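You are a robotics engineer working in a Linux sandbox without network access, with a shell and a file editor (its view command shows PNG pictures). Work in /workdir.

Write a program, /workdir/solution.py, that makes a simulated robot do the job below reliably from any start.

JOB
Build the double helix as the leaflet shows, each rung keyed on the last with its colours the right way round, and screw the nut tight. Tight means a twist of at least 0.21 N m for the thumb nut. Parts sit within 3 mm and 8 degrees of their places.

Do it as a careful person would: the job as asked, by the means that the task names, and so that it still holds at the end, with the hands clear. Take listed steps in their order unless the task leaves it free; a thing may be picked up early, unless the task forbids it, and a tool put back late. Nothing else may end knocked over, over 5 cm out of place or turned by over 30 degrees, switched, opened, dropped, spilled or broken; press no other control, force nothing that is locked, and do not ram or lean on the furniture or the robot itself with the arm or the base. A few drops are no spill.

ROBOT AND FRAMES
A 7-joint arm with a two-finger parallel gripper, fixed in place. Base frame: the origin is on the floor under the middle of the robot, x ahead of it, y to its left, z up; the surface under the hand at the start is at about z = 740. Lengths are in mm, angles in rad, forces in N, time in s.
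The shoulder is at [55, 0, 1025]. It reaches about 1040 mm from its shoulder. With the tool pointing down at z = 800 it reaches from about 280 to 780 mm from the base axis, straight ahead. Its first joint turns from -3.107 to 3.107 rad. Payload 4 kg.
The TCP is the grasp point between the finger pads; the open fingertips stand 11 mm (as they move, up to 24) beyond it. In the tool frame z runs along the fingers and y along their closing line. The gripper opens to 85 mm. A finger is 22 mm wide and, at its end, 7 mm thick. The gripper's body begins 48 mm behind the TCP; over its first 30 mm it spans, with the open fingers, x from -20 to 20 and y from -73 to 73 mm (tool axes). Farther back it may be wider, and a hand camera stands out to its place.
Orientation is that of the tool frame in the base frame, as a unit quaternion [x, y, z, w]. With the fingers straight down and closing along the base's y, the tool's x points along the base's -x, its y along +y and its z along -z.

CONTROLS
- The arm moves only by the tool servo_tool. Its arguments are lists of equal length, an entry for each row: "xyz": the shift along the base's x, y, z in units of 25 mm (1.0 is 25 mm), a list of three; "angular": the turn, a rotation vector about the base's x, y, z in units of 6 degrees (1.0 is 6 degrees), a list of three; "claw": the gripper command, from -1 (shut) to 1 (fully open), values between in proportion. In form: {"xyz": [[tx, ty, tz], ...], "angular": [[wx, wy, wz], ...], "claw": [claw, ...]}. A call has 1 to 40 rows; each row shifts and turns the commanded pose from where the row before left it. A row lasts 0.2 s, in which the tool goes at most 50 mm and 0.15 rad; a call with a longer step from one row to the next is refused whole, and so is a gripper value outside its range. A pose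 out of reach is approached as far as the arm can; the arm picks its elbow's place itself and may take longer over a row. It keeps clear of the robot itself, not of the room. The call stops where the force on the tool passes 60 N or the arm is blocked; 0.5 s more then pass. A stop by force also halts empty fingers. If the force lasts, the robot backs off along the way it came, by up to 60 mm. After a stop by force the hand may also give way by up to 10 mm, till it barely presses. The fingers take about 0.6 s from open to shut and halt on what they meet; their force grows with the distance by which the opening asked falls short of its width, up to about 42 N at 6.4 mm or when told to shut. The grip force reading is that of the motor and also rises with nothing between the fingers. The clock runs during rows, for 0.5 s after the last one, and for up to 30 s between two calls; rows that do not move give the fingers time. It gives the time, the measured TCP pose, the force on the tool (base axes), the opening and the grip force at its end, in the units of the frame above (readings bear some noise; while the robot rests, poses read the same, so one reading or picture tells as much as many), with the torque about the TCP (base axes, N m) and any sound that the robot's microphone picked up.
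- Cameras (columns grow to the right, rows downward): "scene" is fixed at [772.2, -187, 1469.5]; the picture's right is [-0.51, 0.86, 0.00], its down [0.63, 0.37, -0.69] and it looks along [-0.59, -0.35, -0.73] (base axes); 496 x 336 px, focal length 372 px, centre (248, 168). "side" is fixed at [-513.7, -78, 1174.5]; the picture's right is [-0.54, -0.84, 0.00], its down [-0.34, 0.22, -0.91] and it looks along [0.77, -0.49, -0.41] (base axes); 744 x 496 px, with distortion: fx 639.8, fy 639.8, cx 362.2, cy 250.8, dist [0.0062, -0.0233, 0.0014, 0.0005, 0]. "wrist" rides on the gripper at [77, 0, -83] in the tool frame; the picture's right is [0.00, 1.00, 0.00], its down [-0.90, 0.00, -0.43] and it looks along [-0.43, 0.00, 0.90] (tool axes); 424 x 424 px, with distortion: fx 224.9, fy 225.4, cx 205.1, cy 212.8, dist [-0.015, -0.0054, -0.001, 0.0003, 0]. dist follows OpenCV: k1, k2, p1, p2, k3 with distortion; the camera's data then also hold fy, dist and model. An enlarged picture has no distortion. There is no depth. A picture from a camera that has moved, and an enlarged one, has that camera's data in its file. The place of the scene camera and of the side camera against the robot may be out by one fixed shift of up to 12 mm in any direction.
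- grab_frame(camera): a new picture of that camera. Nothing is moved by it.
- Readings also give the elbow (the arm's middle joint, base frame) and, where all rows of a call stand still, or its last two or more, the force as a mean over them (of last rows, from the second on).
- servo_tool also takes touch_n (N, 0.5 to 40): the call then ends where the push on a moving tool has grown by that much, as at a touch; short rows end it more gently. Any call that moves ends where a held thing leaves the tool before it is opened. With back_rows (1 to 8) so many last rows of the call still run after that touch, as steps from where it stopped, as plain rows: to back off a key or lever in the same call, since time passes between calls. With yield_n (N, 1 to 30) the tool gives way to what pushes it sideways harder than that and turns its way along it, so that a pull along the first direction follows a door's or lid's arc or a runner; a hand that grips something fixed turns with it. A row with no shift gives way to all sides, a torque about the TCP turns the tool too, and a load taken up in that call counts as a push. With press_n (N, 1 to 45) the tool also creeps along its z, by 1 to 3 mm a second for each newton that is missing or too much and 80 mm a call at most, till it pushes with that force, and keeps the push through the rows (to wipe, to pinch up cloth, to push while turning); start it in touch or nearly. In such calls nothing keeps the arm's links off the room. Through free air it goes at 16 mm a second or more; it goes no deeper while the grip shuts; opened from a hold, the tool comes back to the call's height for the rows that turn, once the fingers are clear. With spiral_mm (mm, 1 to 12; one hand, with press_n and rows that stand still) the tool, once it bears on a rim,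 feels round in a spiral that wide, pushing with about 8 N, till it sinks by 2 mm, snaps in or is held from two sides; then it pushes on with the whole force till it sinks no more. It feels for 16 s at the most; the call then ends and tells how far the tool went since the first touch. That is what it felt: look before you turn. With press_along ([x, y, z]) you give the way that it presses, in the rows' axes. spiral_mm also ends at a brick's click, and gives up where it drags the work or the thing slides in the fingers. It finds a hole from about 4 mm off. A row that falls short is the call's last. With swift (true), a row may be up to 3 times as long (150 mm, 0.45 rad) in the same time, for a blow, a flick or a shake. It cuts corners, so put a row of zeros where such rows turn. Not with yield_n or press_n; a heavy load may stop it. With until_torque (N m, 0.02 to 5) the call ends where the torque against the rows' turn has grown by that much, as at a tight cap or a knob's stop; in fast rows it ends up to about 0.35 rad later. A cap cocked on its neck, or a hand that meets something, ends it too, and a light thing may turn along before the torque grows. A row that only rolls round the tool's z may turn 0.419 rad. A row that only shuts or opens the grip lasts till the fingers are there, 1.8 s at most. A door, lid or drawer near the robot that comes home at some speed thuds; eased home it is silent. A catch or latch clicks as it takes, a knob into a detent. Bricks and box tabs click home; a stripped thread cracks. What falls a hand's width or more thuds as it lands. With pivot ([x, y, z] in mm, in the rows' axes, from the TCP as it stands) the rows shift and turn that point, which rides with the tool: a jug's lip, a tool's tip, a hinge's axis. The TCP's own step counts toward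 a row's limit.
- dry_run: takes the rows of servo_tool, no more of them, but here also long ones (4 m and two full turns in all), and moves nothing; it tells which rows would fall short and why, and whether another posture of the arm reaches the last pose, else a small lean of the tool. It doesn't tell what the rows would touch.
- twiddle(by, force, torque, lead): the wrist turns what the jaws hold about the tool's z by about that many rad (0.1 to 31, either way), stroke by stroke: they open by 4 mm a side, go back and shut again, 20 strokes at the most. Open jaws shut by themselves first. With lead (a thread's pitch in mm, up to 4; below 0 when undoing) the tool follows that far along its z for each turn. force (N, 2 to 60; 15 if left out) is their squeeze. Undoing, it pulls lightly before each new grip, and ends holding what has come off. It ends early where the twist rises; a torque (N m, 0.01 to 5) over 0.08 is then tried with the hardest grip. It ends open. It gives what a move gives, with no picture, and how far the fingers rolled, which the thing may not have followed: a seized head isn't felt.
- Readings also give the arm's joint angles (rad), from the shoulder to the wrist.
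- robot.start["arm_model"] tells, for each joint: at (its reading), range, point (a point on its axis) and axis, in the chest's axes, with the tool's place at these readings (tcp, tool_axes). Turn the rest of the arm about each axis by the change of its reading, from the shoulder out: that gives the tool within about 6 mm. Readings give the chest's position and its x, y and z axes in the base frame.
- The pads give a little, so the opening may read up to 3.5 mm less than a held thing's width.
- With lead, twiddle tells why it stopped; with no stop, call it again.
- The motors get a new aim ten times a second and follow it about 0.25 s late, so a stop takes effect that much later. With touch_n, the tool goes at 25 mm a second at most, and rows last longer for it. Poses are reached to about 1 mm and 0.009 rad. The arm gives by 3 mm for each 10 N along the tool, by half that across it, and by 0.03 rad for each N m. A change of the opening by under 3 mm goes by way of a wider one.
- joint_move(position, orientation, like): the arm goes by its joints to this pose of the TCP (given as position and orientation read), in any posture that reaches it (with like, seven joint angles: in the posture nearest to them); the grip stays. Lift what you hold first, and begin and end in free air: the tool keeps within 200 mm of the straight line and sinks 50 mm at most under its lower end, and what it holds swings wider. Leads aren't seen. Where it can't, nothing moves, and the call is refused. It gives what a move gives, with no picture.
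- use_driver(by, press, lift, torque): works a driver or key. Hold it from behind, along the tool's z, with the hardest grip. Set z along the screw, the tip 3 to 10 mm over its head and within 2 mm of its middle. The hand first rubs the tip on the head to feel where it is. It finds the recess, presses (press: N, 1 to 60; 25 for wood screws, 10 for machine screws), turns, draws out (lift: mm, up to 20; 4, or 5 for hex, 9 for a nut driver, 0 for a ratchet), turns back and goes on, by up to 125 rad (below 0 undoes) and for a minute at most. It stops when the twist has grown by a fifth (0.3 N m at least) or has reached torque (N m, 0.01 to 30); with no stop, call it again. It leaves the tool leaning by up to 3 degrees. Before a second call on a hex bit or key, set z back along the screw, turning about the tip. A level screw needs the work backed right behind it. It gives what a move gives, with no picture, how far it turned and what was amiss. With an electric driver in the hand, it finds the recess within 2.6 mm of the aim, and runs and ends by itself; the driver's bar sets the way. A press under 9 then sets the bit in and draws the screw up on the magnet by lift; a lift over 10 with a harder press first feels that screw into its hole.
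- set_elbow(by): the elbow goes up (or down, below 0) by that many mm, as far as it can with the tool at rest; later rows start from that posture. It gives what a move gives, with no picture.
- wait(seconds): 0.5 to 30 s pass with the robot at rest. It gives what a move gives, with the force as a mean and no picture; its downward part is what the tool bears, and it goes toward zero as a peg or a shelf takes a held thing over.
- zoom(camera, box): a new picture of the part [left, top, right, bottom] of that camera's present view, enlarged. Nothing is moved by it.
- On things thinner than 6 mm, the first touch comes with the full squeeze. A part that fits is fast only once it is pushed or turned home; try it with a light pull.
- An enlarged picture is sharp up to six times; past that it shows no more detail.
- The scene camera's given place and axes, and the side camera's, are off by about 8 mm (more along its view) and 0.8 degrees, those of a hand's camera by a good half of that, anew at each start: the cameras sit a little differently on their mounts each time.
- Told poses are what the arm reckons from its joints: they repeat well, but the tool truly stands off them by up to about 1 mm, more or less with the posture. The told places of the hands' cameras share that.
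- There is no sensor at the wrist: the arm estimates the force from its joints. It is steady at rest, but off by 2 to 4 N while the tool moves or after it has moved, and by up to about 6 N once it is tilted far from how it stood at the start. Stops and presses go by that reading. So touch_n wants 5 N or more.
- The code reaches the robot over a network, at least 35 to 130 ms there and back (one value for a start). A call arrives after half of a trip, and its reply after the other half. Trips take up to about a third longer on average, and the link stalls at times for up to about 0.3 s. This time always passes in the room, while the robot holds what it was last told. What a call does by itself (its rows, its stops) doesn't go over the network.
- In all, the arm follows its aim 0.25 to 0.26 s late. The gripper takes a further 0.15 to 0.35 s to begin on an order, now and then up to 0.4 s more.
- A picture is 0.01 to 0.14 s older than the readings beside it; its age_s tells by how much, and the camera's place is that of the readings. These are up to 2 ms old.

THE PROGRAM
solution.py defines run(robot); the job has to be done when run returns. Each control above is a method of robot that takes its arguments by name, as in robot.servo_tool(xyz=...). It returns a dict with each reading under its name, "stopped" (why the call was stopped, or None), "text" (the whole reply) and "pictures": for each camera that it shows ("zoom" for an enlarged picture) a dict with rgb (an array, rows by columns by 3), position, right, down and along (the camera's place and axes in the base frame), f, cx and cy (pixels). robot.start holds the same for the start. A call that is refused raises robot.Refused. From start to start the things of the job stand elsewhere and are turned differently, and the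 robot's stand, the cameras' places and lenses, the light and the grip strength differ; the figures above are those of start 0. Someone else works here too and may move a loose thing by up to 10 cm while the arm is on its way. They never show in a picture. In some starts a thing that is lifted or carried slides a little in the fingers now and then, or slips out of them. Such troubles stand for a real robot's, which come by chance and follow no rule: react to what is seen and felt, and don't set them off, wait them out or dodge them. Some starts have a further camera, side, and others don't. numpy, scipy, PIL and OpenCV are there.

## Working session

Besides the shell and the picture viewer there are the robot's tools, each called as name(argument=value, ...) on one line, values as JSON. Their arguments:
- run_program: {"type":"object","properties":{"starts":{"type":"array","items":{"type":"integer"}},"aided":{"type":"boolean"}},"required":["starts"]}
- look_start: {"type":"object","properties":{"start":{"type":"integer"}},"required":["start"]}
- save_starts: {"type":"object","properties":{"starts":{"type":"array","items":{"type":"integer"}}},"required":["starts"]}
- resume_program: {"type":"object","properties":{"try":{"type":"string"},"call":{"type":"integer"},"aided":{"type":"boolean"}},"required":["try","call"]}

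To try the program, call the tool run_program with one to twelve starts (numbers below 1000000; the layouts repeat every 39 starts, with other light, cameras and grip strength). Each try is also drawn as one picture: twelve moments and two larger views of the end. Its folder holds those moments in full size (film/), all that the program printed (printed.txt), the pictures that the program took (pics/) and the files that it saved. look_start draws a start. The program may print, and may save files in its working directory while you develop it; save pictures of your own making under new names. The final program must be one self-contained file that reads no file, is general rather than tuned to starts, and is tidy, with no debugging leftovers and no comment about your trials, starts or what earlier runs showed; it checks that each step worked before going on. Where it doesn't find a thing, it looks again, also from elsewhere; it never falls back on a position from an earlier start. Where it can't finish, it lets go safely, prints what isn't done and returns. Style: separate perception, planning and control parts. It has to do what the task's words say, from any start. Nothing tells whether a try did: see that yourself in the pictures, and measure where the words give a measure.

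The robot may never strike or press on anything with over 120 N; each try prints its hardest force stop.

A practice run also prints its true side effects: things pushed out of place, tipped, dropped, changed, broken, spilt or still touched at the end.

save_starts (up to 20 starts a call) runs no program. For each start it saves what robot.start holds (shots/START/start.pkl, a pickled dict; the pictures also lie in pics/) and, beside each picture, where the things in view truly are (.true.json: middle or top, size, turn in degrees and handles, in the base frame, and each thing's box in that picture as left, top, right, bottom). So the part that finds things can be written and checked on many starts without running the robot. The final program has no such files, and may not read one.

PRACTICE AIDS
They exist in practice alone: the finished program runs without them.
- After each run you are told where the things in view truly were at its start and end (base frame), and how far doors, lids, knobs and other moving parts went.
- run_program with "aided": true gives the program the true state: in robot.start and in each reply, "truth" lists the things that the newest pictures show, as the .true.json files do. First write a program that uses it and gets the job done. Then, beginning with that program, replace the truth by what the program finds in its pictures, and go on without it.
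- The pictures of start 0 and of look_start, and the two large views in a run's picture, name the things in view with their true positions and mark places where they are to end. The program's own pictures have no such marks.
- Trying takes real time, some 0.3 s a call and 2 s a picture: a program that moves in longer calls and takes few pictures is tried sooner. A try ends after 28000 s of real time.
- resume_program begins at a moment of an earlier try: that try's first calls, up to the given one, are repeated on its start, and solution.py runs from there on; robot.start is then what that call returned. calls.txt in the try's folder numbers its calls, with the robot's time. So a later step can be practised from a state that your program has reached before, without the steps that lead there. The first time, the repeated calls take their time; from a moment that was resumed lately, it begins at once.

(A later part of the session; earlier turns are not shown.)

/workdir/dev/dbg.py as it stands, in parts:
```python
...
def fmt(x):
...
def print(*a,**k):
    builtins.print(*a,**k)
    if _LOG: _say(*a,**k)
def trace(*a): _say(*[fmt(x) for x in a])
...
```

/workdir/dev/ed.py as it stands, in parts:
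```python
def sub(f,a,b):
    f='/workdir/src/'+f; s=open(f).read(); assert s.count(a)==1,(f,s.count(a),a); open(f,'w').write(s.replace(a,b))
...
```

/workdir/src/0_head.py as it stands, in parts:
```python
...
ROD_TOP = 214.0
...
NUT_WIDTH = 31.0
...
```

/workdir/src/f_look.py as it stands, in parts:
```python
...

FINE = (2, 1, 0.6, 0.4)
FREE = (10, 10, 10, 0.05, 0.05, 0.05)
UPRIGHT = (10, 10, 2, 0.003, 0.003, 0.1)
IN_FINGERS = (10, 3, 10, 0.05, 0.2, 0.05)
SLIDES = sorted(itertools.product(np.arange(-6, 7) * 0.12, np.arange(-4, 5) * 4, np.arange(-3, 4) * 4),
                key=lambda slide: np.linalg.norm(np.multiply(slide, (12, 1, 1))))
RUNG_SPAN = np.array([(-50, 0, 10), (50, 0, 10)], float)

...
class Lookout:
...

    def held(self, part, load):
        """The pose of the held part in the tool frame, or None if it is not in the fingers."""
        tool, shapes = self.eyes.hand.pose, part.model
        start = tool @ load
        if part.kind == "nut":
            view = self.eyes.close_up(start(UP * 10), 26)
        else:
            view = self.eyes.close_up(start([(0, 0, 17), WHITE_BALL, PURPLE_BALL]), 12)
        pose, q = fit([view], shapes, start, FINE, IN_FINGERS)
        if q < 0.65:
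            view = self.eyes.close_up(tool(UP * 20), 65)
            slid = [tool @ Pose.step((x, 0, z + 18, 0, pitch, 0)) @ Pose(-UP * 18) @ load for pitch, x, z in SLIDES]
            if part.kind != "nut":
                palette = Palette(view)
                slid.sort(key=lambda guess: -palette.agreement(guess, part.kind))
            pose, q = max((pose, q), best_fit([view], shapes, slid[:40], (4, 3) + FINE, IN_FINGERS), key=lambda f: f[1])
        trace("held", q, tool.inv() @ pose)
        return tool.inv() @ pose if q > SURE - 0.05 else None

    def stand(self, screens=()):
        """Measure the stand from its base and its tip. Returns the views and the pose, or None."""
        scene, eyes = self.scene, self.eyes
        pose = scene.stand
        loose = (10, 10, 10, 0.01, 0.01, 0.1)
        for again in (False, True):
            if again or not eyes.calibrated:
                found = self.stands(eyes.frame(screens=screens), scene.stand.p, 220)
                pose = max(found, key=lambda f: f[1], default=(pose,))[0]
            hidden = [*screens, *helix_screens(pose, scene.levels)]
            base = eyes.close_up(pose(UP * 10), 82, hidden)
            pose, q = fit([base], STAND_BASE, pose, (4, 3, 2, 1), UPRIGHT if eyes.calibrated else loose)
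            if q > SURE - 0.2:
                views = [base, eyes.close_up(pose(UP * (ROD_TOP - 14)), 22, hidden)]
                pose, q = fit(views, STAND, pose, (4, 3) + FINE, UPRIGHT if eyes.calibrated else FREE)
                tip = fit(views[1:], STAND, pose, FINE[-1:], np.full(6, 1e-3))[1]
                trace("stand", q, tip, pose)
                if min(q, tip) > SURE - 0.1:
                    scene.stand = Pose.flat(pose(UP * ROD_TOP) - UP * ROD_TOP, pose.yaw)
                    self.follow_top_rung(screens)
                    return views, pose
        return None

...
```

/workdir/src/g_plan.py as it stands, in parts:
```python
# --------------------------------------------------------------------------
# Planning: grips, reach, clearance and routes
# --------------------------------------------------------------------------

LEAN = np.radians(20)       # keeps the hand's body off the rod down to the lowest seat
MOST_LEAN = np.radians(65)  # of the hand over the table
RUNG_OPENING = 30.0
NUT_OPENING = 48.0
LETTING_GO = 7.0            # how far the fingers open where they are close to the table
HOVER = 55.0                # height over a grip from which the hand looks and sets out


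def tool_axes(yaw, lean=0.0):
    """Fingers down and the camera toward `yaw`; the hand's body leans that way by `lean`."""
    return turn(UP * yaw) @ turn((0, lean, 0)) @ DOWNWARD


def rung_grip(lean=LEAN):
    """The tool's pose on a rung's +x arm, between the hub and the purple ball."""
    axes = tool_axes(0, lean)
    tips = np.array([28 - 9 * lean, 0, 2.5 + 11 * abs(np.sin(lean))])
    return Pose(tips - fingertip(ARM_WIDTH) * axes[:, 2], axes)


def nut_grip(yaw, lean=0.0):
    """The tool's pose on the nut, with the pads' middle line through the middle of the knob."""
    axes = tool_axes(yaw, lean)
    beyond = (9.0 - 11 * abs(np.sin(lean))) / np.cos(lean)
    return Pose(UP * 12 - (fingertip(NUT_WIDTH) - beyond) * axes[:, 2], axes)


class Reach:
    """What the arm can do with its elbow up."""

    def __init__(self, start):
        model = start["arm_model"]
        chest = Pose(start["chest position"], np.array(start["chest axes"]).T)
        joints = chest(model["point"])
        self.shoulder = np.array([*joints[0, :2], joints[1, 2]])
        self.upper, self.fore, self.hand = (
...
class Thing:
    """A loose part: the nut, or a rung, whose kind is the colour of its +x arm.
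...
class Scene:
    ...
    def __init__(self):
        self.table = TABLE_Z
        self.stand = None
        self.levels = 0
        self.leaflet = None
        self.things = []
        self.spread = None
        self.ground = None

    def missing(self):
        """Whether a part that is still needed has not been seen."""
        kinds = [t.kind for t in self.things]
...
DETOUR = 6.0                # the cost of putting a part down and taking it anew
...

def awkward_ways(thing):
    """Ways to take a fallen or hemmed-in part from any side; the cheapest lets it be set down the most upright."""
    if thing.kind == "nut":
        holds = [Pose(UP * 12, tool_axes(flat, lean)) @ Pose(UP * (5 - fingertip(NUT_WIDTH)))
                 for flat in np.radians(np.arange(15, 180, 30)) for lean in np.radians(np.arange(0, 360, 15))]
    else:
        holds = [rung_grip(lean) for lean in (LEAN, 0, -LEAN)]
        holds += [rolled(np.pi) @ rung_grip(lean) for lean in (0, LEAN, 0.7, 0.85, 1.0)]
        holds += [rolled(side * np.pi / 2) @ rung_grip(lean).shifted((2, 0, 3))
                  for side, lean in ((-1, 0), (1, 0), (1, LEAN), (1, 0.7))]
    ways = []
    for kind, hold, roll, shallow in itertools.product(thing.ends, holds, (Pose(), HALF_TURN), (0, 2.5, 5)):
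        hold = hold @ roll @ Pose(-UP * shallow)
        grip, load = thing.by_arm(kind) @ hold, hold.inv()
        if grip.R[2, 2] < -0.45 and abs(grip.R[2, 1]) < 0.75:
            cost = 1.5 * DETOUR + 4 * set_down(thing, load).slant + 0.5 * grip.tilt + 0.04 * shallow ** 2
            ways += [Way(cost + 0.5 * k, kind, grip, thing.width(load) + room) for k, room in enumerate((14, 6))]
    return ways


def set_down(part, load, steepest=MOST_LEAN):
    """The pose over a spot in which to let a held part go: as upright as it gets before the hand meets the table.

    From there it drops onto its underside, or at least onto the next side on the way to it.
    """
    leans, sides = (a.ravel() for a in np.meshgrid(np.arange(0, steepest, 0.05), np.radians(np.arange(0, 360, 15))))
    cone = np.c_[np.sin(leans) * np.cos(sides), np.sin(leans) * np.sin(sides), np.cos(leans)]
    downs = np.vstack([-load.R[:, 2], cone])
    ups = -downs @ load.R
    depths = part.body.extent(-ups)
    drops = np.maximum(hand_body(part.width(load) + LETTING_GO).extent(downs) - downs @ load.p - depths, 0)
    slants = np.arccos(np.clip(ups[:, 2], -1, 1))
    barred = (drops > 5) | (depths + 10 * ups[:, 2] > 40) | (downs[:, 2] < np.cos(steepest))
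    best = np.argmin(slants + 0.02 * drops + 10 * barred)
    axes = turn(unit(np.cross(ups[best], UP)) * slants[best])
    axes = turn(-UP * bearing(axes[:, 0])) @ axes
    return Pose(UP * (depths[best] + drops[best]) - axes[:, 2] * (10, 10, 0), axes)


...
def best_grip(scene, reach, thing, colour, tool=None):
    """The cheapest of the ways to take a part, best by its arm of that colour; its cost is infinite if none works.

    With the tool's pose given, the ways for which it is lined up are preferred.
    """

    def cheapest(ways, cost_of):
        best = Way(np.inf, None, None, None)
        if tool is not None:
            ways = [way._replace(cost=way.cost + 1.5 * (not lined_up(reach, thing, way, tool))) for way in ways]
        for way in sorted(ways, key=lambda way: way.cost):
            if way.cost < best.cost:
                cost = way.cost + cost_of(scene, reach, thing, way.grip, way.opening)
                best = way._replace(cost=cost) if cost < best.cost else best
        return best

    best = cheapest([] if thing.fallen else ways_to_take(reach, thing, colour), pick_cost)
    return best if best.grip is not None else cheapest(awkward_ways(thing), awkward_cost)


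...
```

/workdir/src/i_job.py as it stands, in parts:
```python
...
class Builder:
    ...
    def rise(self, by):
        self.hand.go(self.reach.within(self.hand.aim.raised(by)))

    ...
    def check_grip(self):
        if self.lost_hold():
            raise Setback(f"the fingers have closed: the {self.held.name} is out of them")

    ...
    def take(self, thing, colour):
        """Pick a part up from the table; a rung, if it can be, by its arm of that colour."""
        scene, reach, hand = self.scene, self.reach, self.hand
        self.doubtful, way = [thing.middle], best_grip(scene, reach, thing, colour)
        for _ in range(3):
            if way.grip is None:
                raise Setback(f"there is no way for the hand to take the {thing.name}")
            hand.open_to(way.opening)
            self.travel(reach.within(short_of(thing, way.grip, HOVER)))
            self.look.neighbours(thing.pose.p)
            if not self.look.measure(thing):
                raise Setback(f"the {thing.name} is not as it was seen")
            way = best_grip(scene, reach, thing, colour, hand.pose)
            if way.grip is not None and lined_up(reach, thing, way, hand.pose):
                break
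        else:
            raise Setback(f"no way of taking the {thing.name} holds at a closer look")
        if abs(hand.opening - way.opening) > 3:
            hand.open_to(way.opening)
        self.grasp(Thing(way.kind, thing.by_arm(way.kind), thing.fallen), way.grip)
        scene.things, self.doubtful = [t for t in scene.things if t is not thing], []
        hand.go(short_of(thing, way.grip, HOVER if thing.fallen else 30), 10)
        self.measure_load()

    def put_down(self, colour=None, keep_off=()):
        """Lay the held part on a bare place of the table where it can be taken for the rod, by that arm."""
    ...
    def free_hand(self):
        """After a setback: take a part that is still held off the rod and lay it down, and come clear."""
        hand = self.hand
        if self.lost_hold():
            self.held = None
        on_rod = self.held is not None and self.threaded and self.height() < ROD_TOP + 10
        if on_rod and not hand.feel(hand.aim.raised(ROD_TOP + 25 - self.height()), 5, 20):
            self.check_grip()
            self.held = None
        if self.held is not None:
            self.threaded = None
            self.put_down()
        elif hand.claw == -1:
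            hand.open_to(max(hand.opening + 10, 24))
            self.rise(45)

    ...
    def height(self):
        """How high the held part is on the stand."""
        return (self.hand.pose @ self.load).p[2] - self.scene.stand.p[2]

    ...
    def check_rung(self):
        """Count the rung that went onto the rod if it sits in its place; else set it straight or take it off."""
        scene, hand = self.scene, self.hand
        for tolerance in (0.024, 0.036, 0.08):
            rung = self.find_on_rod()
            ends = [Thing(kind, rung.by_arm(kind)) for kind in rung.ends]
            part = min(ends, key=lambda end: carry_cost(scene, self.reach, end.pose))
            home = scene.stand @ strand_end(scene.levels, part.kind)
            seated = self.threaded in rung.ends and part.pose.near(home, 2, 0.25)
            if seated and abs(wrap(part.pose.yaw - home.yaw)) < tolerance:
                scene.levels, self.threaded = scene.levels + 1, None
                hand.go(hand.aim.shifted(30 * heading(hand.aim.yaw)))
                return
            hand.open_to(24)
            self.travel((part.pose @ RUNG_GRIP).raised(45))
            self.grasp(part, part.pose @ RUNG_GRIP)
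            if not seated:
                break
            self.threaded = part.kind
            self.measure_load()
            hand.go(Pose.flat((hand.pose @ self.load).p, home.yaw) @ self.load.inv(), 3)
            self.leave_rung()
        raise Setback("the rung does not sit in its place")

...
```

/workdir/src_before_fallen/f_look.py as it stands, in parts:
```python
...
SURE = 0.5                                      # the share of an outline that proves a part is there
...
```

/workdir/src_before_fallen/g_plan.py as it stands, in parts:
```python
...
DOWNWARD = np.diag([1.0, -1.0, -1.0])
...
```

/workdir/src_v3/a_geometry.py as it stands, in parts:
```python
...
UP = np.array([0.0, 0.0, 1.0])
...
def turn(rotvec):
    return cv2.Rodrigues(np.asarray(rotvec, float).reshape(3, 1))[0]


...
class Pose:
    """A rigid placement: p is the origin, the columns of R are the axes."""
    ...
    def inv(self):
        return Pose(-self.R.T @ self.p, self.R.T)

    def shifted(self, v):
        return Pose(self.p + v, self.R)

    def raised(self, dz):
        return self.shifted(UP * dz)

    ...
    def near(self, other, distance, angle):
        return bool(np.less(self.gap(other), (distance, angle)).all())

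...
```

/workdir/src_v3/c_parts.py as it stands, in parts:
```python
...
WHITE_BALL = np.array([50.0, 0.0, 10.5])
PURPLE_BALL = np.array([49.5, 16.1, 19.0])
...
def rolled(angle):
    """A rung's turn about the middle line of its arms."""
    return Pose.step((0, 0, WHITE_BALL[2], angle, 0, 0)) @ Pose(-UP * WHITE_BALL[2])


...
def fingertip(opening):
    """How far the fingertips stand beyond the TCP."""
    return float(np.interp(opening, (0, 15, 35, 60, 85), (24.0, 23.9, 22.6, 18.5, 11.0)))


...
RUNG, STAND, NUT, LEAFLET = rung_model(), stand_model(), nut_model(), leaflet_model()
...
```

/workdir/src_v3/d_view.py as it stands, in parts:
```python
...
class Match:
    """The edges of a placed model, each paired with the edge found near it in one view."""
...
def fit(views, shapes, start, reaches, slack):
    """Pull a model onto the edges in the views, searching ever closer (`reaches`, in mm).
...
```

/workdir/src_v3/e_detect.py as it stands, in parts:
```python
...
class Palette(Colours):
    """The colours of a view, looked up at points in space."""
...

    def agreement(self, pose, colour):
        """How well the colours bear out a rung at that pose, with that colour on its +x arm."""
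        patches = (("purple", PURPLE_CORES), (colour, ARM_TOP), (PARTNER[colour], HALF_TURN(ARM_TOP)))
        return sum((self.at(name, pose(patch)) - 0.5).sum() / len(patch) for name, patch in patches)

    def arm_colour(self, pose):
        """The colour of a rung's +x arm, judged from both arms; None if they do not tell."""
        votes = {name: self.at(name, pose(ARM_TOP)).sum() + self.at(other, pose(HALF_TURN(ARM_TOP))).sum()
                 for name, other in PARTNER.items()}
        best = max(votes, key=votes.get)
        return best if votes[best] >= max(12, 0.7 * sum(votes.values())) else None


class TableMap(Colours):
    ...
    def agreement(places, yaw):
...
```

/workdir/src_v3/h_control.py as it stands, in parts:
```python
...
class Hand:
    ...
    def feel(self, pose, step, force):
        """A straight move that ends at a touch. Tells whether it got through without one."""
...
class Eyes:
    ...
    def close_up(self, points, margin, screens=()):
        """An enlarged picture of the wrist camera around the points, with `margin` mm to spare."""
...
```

View /tmp/o.png

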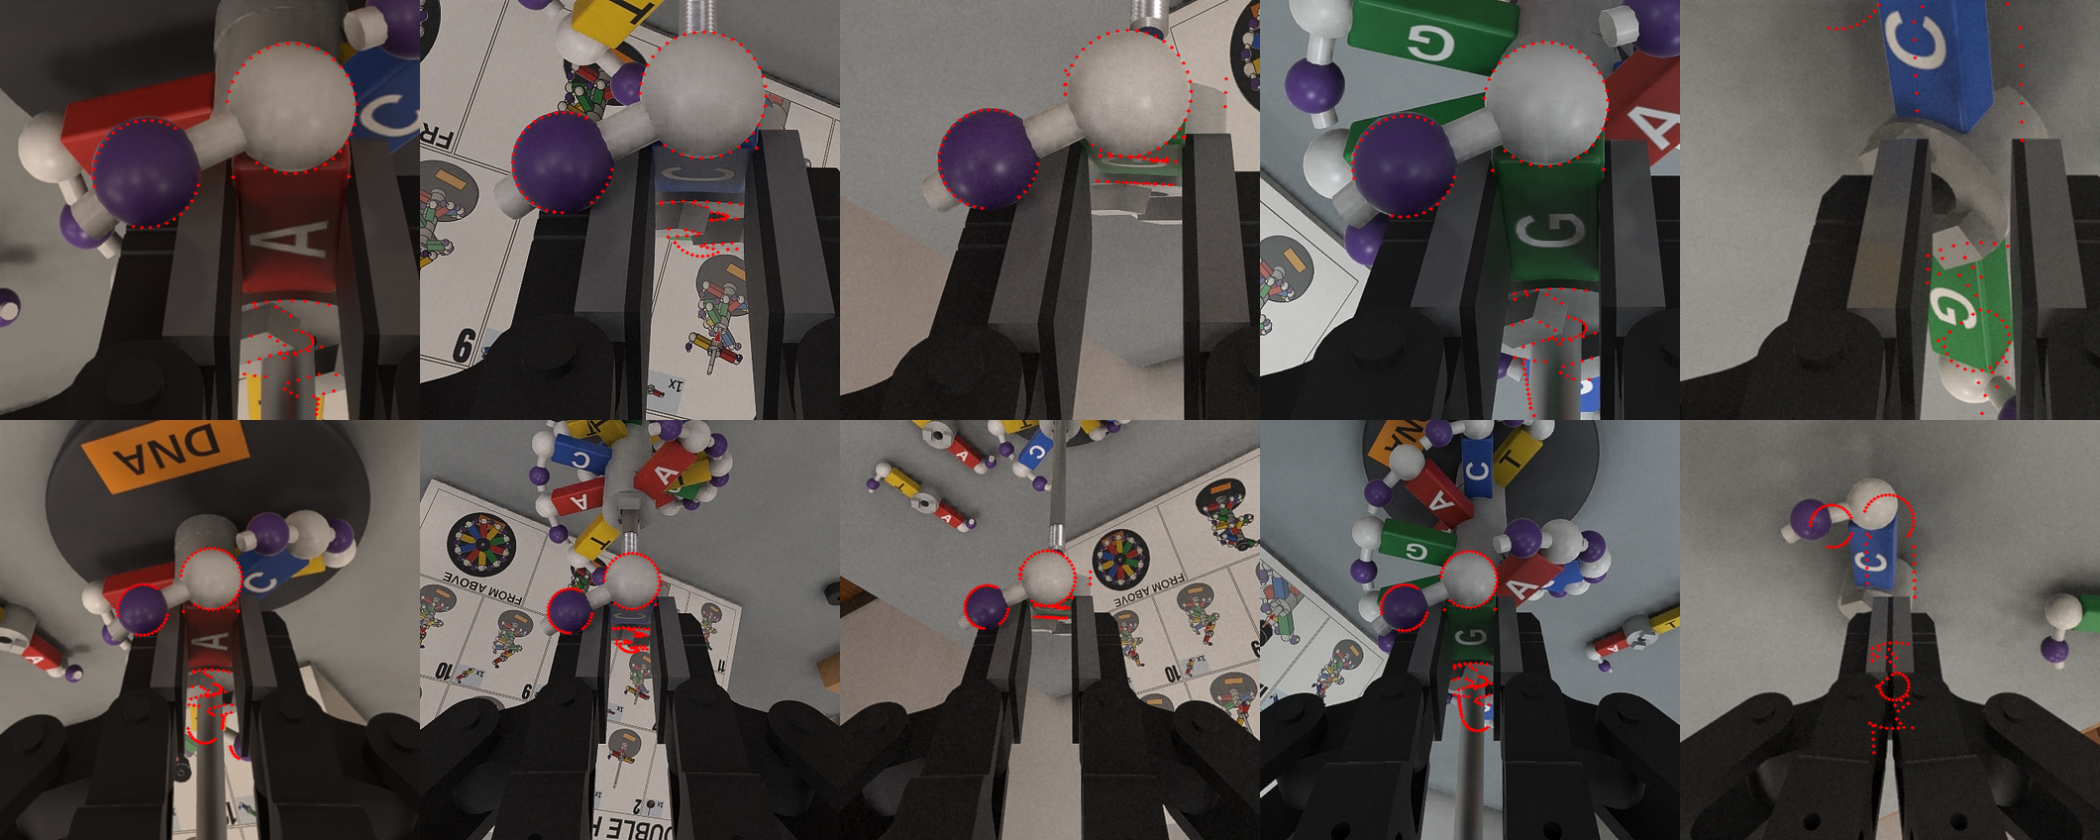

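```bash
cd /workdir && rm -rf src_v4 && cp -r src src_v4 && cat dev/ed.py && grep -n "agreement\|SLIDES\|IN_FINGERS\|ARM_TOP" src/*.py && cat > dev/e15.py <<'E'
from ed import *
sub('src/f_look.py','''IN_FINGERS = (10, 3, 10, 0.05, 0.2, 0.05)
SLIDES = sorted(itertools.product(np.arange(-6, 7) * 0.12, np.arange(-4, 5) * 4, np.arange(-3, 4) * 4),
                key=lambda slide: np.linalg.norm(np.multiply(slide, (12, 1, 1))))
''','')
s=open('src/f_look.py').read()
a=s.index('    def held(self, part, load):'); b=s.index('    def stand(self, screens=()):')
s=s[:a]+'''    def held(self, part, load):
        """The pose of the held part in the tool frame, or None if it is not in the fingers."""
        tool, nut = self.eyes.hand.pose, part.kind == "nut"
        start, rod = tool @ load, [(STAND, self.scene.stand)]
        if nut:
            view = self.eyes.close_up(start(UP * 10), 26)
        else:
            view = self.eyes.close_up(start([(0, 0, 17), WHITE_BALL, PURPLE_BALL]), 12, rod)
        best = best_supported(view, part.model, [start], FINE)
        if best.share < 0.78:
            view = self.eyes.close_up(tool(UP * 20), 65, () if nut else rod)
            best = max(best, find_slid(view, part.model, tool, start, nut), key=lambda found: found.support)
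        trace("held", best.share, best.support, tool.inv() @ best.pose)
        return tool.inv() @ best.pose if best.share > 0.62 and best.support > 10 else None

'''+s[b:]
s=s.replace('FINE = (2, 1, 0.6, 0.4)\n','')
open('src/f_look.py','w').write(s)
open('src/e_held.py','w').write('''# --------------------------------------------------------------------------
# Perception: a part in the fingers, where it may have slid
# --------------------------------------------------------------------------

FINE = (2, 1, 0.6, 0.4)
IN_FINGERS = (10, 3, 10, 0.05, 0.2, 0.05)
SLIDES = sorted(itertools.product(np.arange(-6, 7) * 0.12, np.arange(-4, 5) * 4, np.arange(-3, 4) * 4),
                key=lambda slide: np.linalg.norm(np.multiply(slide, (12, 1, 1))))
SWINGS = sorted(np.arange(-25, 26) * 0.03, key=abs)

Found = collections.namedtuple("Found", "pose share support")


def best_supported(view, shapes, guesses, reaches):
    """The fit that the most edges bear out, so that a pose gains nothing from being hidden behind the fingers."""
    best = None
    for guess in guesses:
        pose, share = fit([view], shapes, guess, reaches, IN_FINGERS)
        support = Match(view, shapes, pose, reaches[-1]).expected * (share - SURE)
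        if best is None or support > best.support:
            best = Found(pose, share, support)
        if support > 45:
            break
    return best


def find_slid(view, shapes, tool, start, nut):
    """Search the plane between the pads. A rung's near balls are found first, and then its pitch about them."""

    def swung(pose, pivot, pitch):
        return Pose(pivot, turn(pitch * tool.R[:, 1])) @ pose.shifted(-pivot)

    guesses = [swung(start, tool(UP * 18), pitch).shifted(tool.R @ (x, 0, z)) for pitch, x, z in SLIDES]
    if not nut:
        guesses.sort(key=Palette(view).purple_share, reverse=True)
    rough = best_supported(view, shapes, guesses[:40], (4, 3) + FINE).pose
    pivot = rough(UP * 10 if nut else WHITE_BALL)
    return best_supported(view, shapes, [swung(rough, pivot, pitch) for pitch in SWINGS], FINE)
''')
s=open('src/e_detect.py').read()
a=s.index('    def agreement(self'); b=s.index('    def arm_colour(self')
open('src/e_detect.py','w').write(s[:a]+s[b:])
sub('src/i_job.py','''        on_rod = self.held is not None and self.threaded and self.height() < ROD_TOP + 10
        if on_rod and not hand.feel(hand.aim.raised(ROD_TOP + 25 - self.height()), 5, 20):
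            self.check_grip()
            self.held = None
        if self.held is not None:
            self.threaded = None
            self.put_down()
''','''        on_rod = self.held is not None and self.threaded and self.height() < ROD_TOP + 10
        if on_rod and not hand.feel(hand.aim.raised(ROD_TOP + 25 - self.height()), 5, 20):
            self.check_grip()
            self.held = None
        if self.held is not None:
            if self.threaded:
                self.rise(max(ROD_TOP + 60 - self.height(), 0))
            self.threaded = None
            self.put_down()
''')
sub('src/g_plan.py','''    best = np.argmin(slants + 0.02 * drops + 10 * barred)
''','''    best = np.argmin(unrest(slants, depths + drops + 10 * ups[:, 2]) + 10 * barred)
''')
sub('src/g_plan.py','''def set_down(part, load, steepest=MOST_LEAN):
    """The pose over a spot in which to let a held part go: as upright as it gets before the hand meets the table.
''','''def unrest(slant, height):
    """How far from upright a part may tumble that is let go at that slant, with its middle at that height."""
    return slant + 0.06 * (height - 10)


def set_down(part, load, steepest=MOST_LEAN):
    """The pose over a spot in which to let a held part go: as upright and low as the hand and the table allow.
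''')
sub('src/g_plan.py','''            cost = 1.5 * DETOUR + 4 * set_down(thing, load).slant + 0.5 * grip.tilt + 0.04 * shallow ** 2
''','''            rest, repeats = set_down(thing, load), sum(load.near(old, 7, 0.15) for old in tried)
            cost = 4 * unrest(rest.slant, rest(UP * 10)[2]) + 0.5 * grip.tilt + 0.04 * shallow ** 2
            cost += 1.5 * DETOUR + repeats
''')
sub('src/g_plan.py','''def awkward_ways(thing):
    """Ways to take a fallen or hemmed-in part from any side; the cheapest lets it be set down the most upright."""
''','''def awkward_ways(thing, tried):
    """Ways to take a fallen or hemmed-in part from any side.

    The cheapest lets it be set down the most upright; a hold costs more each time that it has been tried.
    """
''')
sub('src/g_plan.py','cheapest(awkward_ways(thing), awkward_cost)','cheapest(awkward_ways(thing, scene.tried), awkward_cost)')
sub('src/g_plan.py','''        self.ground = None

    def missing''','''        self.ground = None
        self.tried = []             # how fallen parts have lain in the fingers since the last rung went on

    def missing''')
sub('src/i_job.py','''        scene.things, self.doubtful = [t for t in scene.things if t is not thing], []
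''','''        scene.things, self.doubtful = [t for t in scene.things if t is not thing], []
        if thing.fallen:
            scene.tried.append(self.load)
''')
sub('src/i_job.py','''                scene.levels, self.threaded = scene.levels + 1, None
''','''                scene.levels, scene.tried, self.threaded = scene.levels + 1, [], None
''')
E
PYTHONPATH=dev python dev/e15.py && cat > dev/t26.py <<'E'
exec(open('/workdir/dev/boot.py').read())
new=set_down
g=dict(globals()); exec(open('/workdir/src_v4/g_plan.py').read(),g); old=g['set_down']
def show(name,part,hold):
    load=hold.inv(); o=[]
    for f in (old,new):
        r=f(part,load); o.append('%s slant %3.0f com %4.1f tilt %2.0f'%(fmt(r),np.degrees(r.slant),r(UP*10)[2],np.degrees((r@hold).tilt)))
    print(name,' => '.join(o),'unrest %.2f'%unrest(r.slant,r(UP*10)[2]))
part=Thing('red',Pose(),True)
for side,lean in ((-1,0),(1,0),(1,LEAN),(1,0.7)):
    for sh in (0,2.5,5): show(('side',side,round(float(lean),2),sh),part,rolled(side*np.pi/2)@rung_grip(lean).shifted((2,0,3))@Pose(-UP*sh))
for lean in (0,LEAN,0.7,0.85,1.0):
    for sh in (0,5): show(('down',round(float(lean),2),sh),part,rolled(np.pi)@rung_grip(lean)@Pose(-UP*sh))
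for lean in (LEAN,0,-LEAN): show(('up',round(float(lean),2)),part,rung_grip(lean))
for p,x,z in ((24,-19.5,40.5),(31,-13.3,49.5),(38,-10.5,49.6),(43,-7.2,53.3),(53,1,58.5),(-2.6,-26,34.7),(33,-7,56)):
    ld=Pose((x,0,z),turn((0,np.radians(p),0))@DOWNWARD); show(('slid',p),part,ld.inv())
nut=Thing('nut',Pose(),True)
for lean in range(0,181,30): show(('nut',lean),nut,Pose(UP*12,tool_axes(0.26,np.radians(lean)))@Pose(UP*(5-fingertip(NUT_WIDTH))))
for lean in (0,-0.2,-0.55): show(('nutup',lean),nut,nut_grip(0.26,lean))
E
python dev/t26.py
```

```text
def sub(f,a,b):
    f='/workdir/src/'+f; s=open(f).read(); assert s.count(a)==1,(f,s.count(a),a); open(f,'w').write(s.replace(a,b))
def between(f,a,b,new):
    f='/workdir/src/'+f; s=open(f).read(); assert s.count(a)==1,(f,s.count(a),a); i=s.index(a); j=s.index(b,i+len(a)) if b else len(s); open(f,'w').write(s[:i]+new+s[j:])
src/c_parts.py:7:ARM_TOP = np.array([(x, y, 15.0) for x in range(16, 42, 2) for y in range(-6, 7, 2)])
src/c_parts.py:111:        patches += [(colour, strand_end(level, colour)(ARM_TOP)) for colour in (STRAND[level], PARTNER[STRAND[level]])]
src/e_detect.py:48:    def agreement(self, pose, colour):
src/e_detect.py:50:        patches = (("purple", PURPLE_CORES), (colour, ARM_TOP), (PARTNER[colour], HALF_TURN(ARM_TOP)))
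src/e_detect.py:55:        votes = {name: self.at(name, pose(ARM_TOP)).sum() + self.at(other, pose(HALF_TURN(ARM_TOP))).sum()
src/e_detect.py:183:    def agreement(places, yaw):
src/e_detect.py:196:        scores = [agreement(places, yaw) for yaw in yaws]
src/f_look.py:8:IN_FINGERS = (10, 3, 10, 0.05, 0.2, 0.05)
src/f_look.py:9:SLIDES = sorted(itertools.product(np.arange(-6, 7) * 0.12, np.arange(-4, 5) * 4, np.arange(-3, 4) * 4),
src/f_look.py:160:        pose, q = fit([view], shapes, start, FINE, IN_FINGERS)
src/f_look.py:163:            slid = [tool @ Pose.step((x, 0, z + 18, 0, pitch, 0)) @ Pose(-UP * 18) @ load for pitch, x, z in SLIDES]
src/f_look.py:166:                slid.sort(key=lambda guess: -palette.agreement(guess, part.kind))
src/f_look.py:167:            pose, q = max((pose, q), best_fit([view], shapes, slid[:40], (4, 3) + FINE, IN_FINGERS), key=lambda f: f[1])
(-1, 0, 0) rest <2.0 4.7 10.0|27.7 -13.1 -0.0> slant 31 com 18.6 arm z 25.5 tool tilt 63
     25:tilt65 gap-14.1 com14.0 | 30:tilt60 gap-5.5 com14.6 | 35:tilt55 gap-0.8 com15.0 | 40:tilt50 gap0.3 com15.4 | 45:tilt45 gap1.4 com15.7 | 50:tilt40 gap2.4 com15.9 | 55:tilt35 gap3.3 com16.0
(-1, 0, 2.5) rest <2.0 4.7 10.0|27.7 -13.1 -0.0> slant 31 com 18.6 arm z 25.5 tool tilt 63
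     25:tilt65 gap-13.1 com14.0 | 30:tilt60 gap-4.3 com14.6 | 35:tilt55 gap0.7 com15.0 | 40:tilt50 gap1.9 com15.4 | 45:tilt45 gap3.1 com15.7 | 50:tilt40 gap4.3 com15.9 | 55:tilt35 gap5.4 com16.0
(-1, 0, 5) rest <2.0 4.7 10.0|27.7 -13.1 -0.0> slant 31 com 18.6 arm z 25.5 tool tilt 63
     25:tilt65 gap-12.0 com14.0 | 30:tilt60 gap-3.0 com14.6 | 35:tilt55 gap2.1 com15.0 | 40:tilt50 gap3.5 com15.4 | 45:tilt45 gap4.9 com15.7 | 50:tilt40 gap6.2 com15.9 | 55:tilt35 gap7.4 com16.0
(1, 0, 0) rest <2.0 -4.7 10.0|-27.7 -13.1 -0.0> slant 31 com 18.6 arm z 25.5 tool tilt 63
     25:tilt65 gap-14.1 com14.0 | 30:tilt60 gap-5.5 com14.6 | 35:tilt55 gap-0.8 com15.0 | 40:tilt50 gap0.3 com15.4 | 45:tilt45 gap1.4 com15.7 | 50:tilt40 gap2.4 com15.9 | 55:tilt35 gap3.3 com16.0
(1, 0, 2.5) rest <2.0 -4.7 10.0|-27.7 -13.1 -0.0> slant 31 com 18.6 arm z 25.5 tool tilt 63
     25:tilt65 gap-13.1 com14.0 | 30:tilt60 gap-4.3 com14.6 | 35:tilt55 gap0.7 com15.0 | 40:tilt50 gap1.9 com15.4 | 45:tilt45 gap3.1 com15.7 | 50:tilt40 gap4.3 com15.9 | 55:tilt35 gap5.4 com16.0
(1, 0, 5) rest <2.0 -4.7 10.0|-27.7 -13.1 -0.0> slant 31 com 18.6 arm z 25.5 tool tilt 63
     25:tilt65 gap-12.0 com14.0 | 30:tilt60 gap-3.0 com14.6 | 35:tilt55 gap2.1 com15.0 | 40:tilt50 gap3.5 com15.4 | 45:tilt45 gap4.9 com15.7 | 50:tilt40 gap6.2 com15.9 | 55:tilt35 gap7.4 com16.0
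(1, np.float64(0.35), 0) rest <1.5 -4.7 6.9|-28.3 -9.6 0.0> slant 30 com 15.6 arm z 20.8 tool tilt 60
     25:tilt67 gap-14.7 com14.0 | 30:tilt62 gap-6.2 com14.6 | 35:tilt57 gap0.2 com15.0 | 40:tilt53 gap1.4 com15.4 | 45:tilt48 gap2.5 com15.7 | 50:tilt44 gap3.6 com15.9 | 55:tilt40 gap4.7 com16.0
(1, np.float64(0.35), 2.5) rest <1.5 -4.7 6.9|-28.3 -9.6 0.0> slant 30 com 15.6 arm z 20.8 tool tilt 60
     25:tilt67 gap-13.8 com14.0 | 30:tilt62 gap-5.1 com14.6 | 35:tilt57 gap1.6 com15.0 | 40:tilt53 gap2.9 com15.4 | 45:tilt48 gap4.2 com15.7 | 50:tilt44 gap5.4 com15.9 | 55:tilt40 gap6.6 com16.0
(1, np.float64(0.35), 5) rest <1.4 -4.3 7.9|-25.5 -8.8 -0.0> slant 27 com 16.8 arm z 21.6 tool tilt 63
     25:tilt67 gap-12.8 com14.0 | 30:tilt62 gap-3.9 com14.6 | 35:tilt57 gap2.9 com15.0 | 40:tilt53 gap4.4 com15.4 | 45:tilt48 gap5.9 com15.7 | 50:tilt44 gap7.2 com15.9 | 55:tilt40 gap8.5 com16.0
(1, 0.7, 0) rest <2.7 -3.6 12.8|-21.1 -16.8 0.0> slant 27 com 21.7 arm z 30.3 tool tilt 63
     25:tilt71 gap-19.7 com14.0 | 30:tilt68 gap-12.1 com14.6 | 35:tilt64 gap-4.5 com15.0 | 40:tilt61 gap1.9 com15.4 | 45:tilt57 gap3.1 com15.7 | 50:tilt54 gap4.2 com15.9 | 55:tilt51 gap5.3 com16.0
(1, 0.7, 2.5) rest <2.7 -3.6 12.8|-21.1 -16.8 0.0> slant 27 com 21.7 arm z 30.3 tool tilt 63
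     25:tilt71 gap-18.9 com14.0 | 30:tilt68 gap-11.1 com14.6 | 35:tilt64 gap-3.4 com15.0 | 40:tilt61 gap3.1 com15.4 | 45:tilt57 gap4.4 com15.7 | 50:tilt54 gap5.7 com15.9 | 55:tilt51 gap6.9 com16.0
(1, 0.7, 5) rest <2.7 -3.6 12.8|-21.1 -16.8 0.0> slant 27 com 21.7 arm z 30.3 tool tilt 63
     25:tilt71 gap-18.1 com14.0 | 30:tilt68 gap-10.2 com14.6 | 35:tilt64 gap-2.3 com15.0 | 40:tilt61 gap4.3 com15.4 | 45:tilt57 gap5.8 com15.7 | 50:tilt54 gap7.2 com15.9 | 55:tilt51 gap8.4 com16.0Traceback (most recent call last):
  File "/workdir/dev/e15.py", line 2, in <module>
    sub('src/f_look.py','''IN_FINGERS = (10, 3, 10, 0.05, 0.2, 0.05)
    ~~~^^^^^^^^^^^^^^^^^^^^^^^^^^^^^^^^^^^^^^^^^^^^^^^^^^^^^^^^^^^^^
    SLIDES = sorted(itertools.product(np.arange(-6, 7) * 0.12, np.arange(-4, 5) * 4, np.arange(-3, 4) * 4),
    ^^^^^^^^^^^^^^^^^^^^^^^^^^^^^^^^^^^^^^^^^^^^^^^^^^^^^^^^^^^^^^^^^^^^^^^^^^^^^^^^^^^^^^^^^^^^^^^^^^^^^^^
                    key=lambda slide: np.linalg.norm(np.multiply(slide, (12, 1, 1))))
                    ^^^^^^^^^^^^^^^^^^^^^^^^^^^^^^^^^^^^^^^^^^^^^^^^^^^^^^^^^^^^^^^^^
    ''','')
    ^^^^^^^
  File "/workdir/dev/ed.py", line 2, in sub
    f='/workdir/src/'+f; s=open(f).read(); assert s.count(a)==1,(f,s.count(a),a); open(f,'w').write(s.replace(a,b))
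                           ~~~~^^^
FileNotFoundError: [Errno 2] No such file or directory: '/workdir/src/src/f_look.py'
```

```bash
cd /workdir && md5sum solution.py final_v1.py && ls src src_v4 dev | head -120 && cat dev/e15.py
```

```text
58eabda138b2650f2233e2bab3212fdf  solution.py
58eabda138b2650f2233e2bab3212fdf  final_v1.py
dev:
a.png
b.png
ba.py
boot.py
build.sh
dbg.py
e1.py
e10.py
e11.py
e12.py
e13.py
e14.py
e15.py
e2.py
e3.py
e4.py
e5.py
e6.py
e7.py
e8.py
e9.py
ed.py
final.sh
fitrung.py
fitstand.py
head.py
judge.py
leaf0.png
lib0.py
lib1.py
mkresume.py
o.png
p.pkl
scenes.png
sheet.py
state.py
sum.sh
t1.py
t10.py
t11.py
t12.py
t13.py
t14.py
t2.py
t20.py
t21.py
t22.py
t23.py
t24.py
t25.py
t26.py
t27.py
t28.py
t29.py
t3.py
t30.py
t31.py
t32.py
t33.py
t34.py
t4.py
t5.py
t6.py
t7.py
t8.py
t9.py
t_detect.py
t_lay.py
t_reach.py
t_work.py
util.py
wrists.png
x1.py
x10.py
x2.py
x3.py
x4.py
x5.py
x6.py
x7.py
x8.py
x9.py

src:
0_head.py
a_geometry.py
b_shapes.py
c_parts.py
d_view.py
e_detect.py
e_fallen.py
f_calib.py
f_look.py
g_plan.py
h_control.py
i_job.py

src_v4:
0_head.py
a_geometry.py
b_shapes.py
c_parts.py
d_view.py
e_detect.py
e_fallen.py
f_calib.py
f_look.py
g_plan.py
h_control.py
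i_job.py
from ed import *
sub('src/f_look.py','''IN_FINGERS = (10, 3, 10, 0.05, 0.2, 0.05)
SLIDES = sorted(itertools.product(np.arange(-6, 7) * 0.12, np.arange(-4, 5) * 4, np.arange(-3, 4) * 4),
                key=lambda slide: np.linalg.norm(np.multiply(slide, (12, 1, 1))))
''','')
s=open('src/f_look.py').read()
a=s.index('    def held(self, part, load):'); b=s.index('    def stand(self, screens=()):')
s=s[:a]+'''    def held(self, part, load):
        """The pose of the held part in the tool frame, or None if it is not in the fingers."""
        tool, nut = self.eyes.hand.pose, part.kind == "nut"
        start, rod = tool @ load, [(STAND, self.scene.stand)]
        if nut:
            view = self.eyes.close_up(start(UP * 10), 26)
        else:
            view = self.eyes.close_up(start([(0, 0, 17), WHITE_BALL, PURPLE_BALL]), 12, rod)
        best = best_supported(view, part.model, [start], FINE)
        if best.share < 0.78:
            view = self.eyes.close_up(tool(UP * 20), 65, () if nut else rod)
            best = max(best, find_slid(view, part.model, tool, start, nut), key=lambda found: found.support)
        trace("held", best.share, best.support, tool.inv() @ best.pose)
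        return tool.inv() @ best.pose if best.share > 0.62 and best.support > 10 else None

'''+s[b:]
s=s.replace('FINE = (2, 1, 0.6, 0.4)\n','')
open('src/f_look.py','w').write(s)
open('src/e_held.py','w').write('''# --------------------------------------------------------------------------
# Perception: a part in the fingers, where it may have slid
# --------------------------------------------------------------------------

FINE = (2, 1, 0.6, 0.4)
IN_FINGERS = (10, 3, 10, 0.05, 0.2, 0.05)
SLIDES = sorted(itertools.product(np.arange(-6, 7) * 0.12, np.arange(-4, 5) * 4, np.arange(-3, 4) * 4),
                key=lambda slide: np.linalg.norm(np.multiply(slide, (12, 1, 1))))
SWINGS = sorted(np.arange(-25, 26) * 0.03, key=abs)

Found = collections.namedtuple("Found", "pose share support")


def best_supported(view, shapes, guesses, reaches):
    """The fit that the most edges bear out, so that a pose gains nothing from being hidden behind the fingers."""
    best = None
    for guess in guesses:
        pose, share = fit([view], shapes, guess, reaches, IN_FINGERS)
        support = Match(view, shapes, pose, reaches[-1]).expected * (share - SURE)
        if best is None or support > best.support:
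            best = Found(pose, share, support)
        if support > 45:
            break
    return best


def find_slid(view, shapes, tool, start, nut):
    """Search the plane between the pads. A rung's near balls are found first, and then its pitch about them."""

    def swung(pose, pivot, pitch):
        return Pose(pivot, turn(pitch * tool.R[:, 1])) @ pose.shifted(-pivot)

    guesses = [swung(start, tool(UP * 18), pitch).shifted(tool.R @ (x, 0, z)) for pitch, x, z in SLIDES]
    if not nut:
        guesses.sort(key=Palette(view).purple_share, reverse=True)
    rough = best_supported(view, shapes, guesses[:40], (4, 3) + FINE).pose
    pivot = rough(UP * 10 if nut else WHITE_BALL)
    return best_supported(view, shapes, [swung(rough, pivot, pitch) for pitch in SWINGS], FINE)
''')
s=open('src/e_detect.py').read()
a=s.index('    def agreement(self'); b=s.index('    def arm_colour(self')
open('src/e_detect.py','w').write(s[:a]+s[b:])
sub('src/i_job.py','''        on_rod = self.held is not None and self.threaded and self.height() < ROD_TOP + 10
        if on_rod and not hand.feel(hand.aim.raised(ROD_TOP + 25 - self.height()), 5, 20):
            self.check_grip()
            self.held = None
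        if self.held is not None:
            self.threaded = None
            self.put_down()
''','''        on_rod = self.held is not None and self.threaded and self.height() < ROD_TOP + 10
        if on_rod and not hand.feel(hand.aim.raised(ROD_TOP + 25 - self.height()), 5, 20):
            self.check_grip()
            self.held = None
        if self.held is not None:
            if self.threaded:
                self.rise(max(ROD_TOP + 60 - self.height(), 0))
            self.threaded = None
            self.put_down()
''')
sub('src/g_plan.py','''    best = np.argmin(slants + 0.02 * drops + 10 * barred)
''','''    best = np.argmin(unrest(slants, depths + drops + 10 * ups[:, 2]) + 10 * barred)
''')
sub('src/g_plan.py','''def set_down(part, load, steepest=MOST_LEAN):
    """The pose over a spot in which to let a held part go: as upright as it gets before the hand meets the table.
''','''def unrest(slant, height):
    """How far from upright a part may tumble that is let go at that slant, with its middle at that height."""
    return slant + 0.06 * (height - 10)


def set_down(part, load, steepest=MOST_LEAN):
    """The pose over a spot in which to let a held part go: as upright and low as the hand and the table allow.
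''')
sub('src/g_plan.py','''            cost = 1.5 * DETOUR + 4 * set_down(thing, load).slant + 0.5 * grip.tilt + 0.04 * shallow ** 2
''','''            rest, repeats = set_down(thing, load), sum(load.near(old, 7, 0.15) for old in tried)
            cost = 4 * unrest(rest.slant, rest(UP * 10)[2]) + 0.5 * grip.tilt + 0.04 * shallow ** 2
            cost += 1.5 * DETOUR + repeats
''')
sub('src/g_plan.py','''def awkward_ways(thing):
    """Ways to take a fallen or hemmed-in part from any side; the cheapest lets it be set down the most upright."""
''','''def awkward_ways(thing, tried):
    """Ways to take a fallen or hemmed-in part from any side.

    The cheapest lets it be set down the most upright; a hold costs more each time that it has been tried.
    """
''')
sub('src/g_plan.py','cheapest(awkward_ways(thing), awkward_cost)','cheapest(awkward_ways(thing, scene.tried), awkward_cost)')
sub('src/g_plan.py','''        self.ground = None

    def missing''','''        self.ground = None
        self.tried = []             # how fallen parts have lain in the fingers since the last rung went on

    def missing''')
sub('src/i_job.py','''        scene.things, self.doubtful = [t for t in scene.things if t is not thing], []
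''','''        scene.things, self.doubtful = [t for t in scene.things if t is not thing], []
        if thing.fallen:
            scene.tried.append(self.load)
''')
sub('src/i_job.py','''                scene.levels, self.threaded = scene.levels + 1, None
''','''                scene.levels, scene.tried, self.threaded = scene.levels + 1, [], None
''')
```

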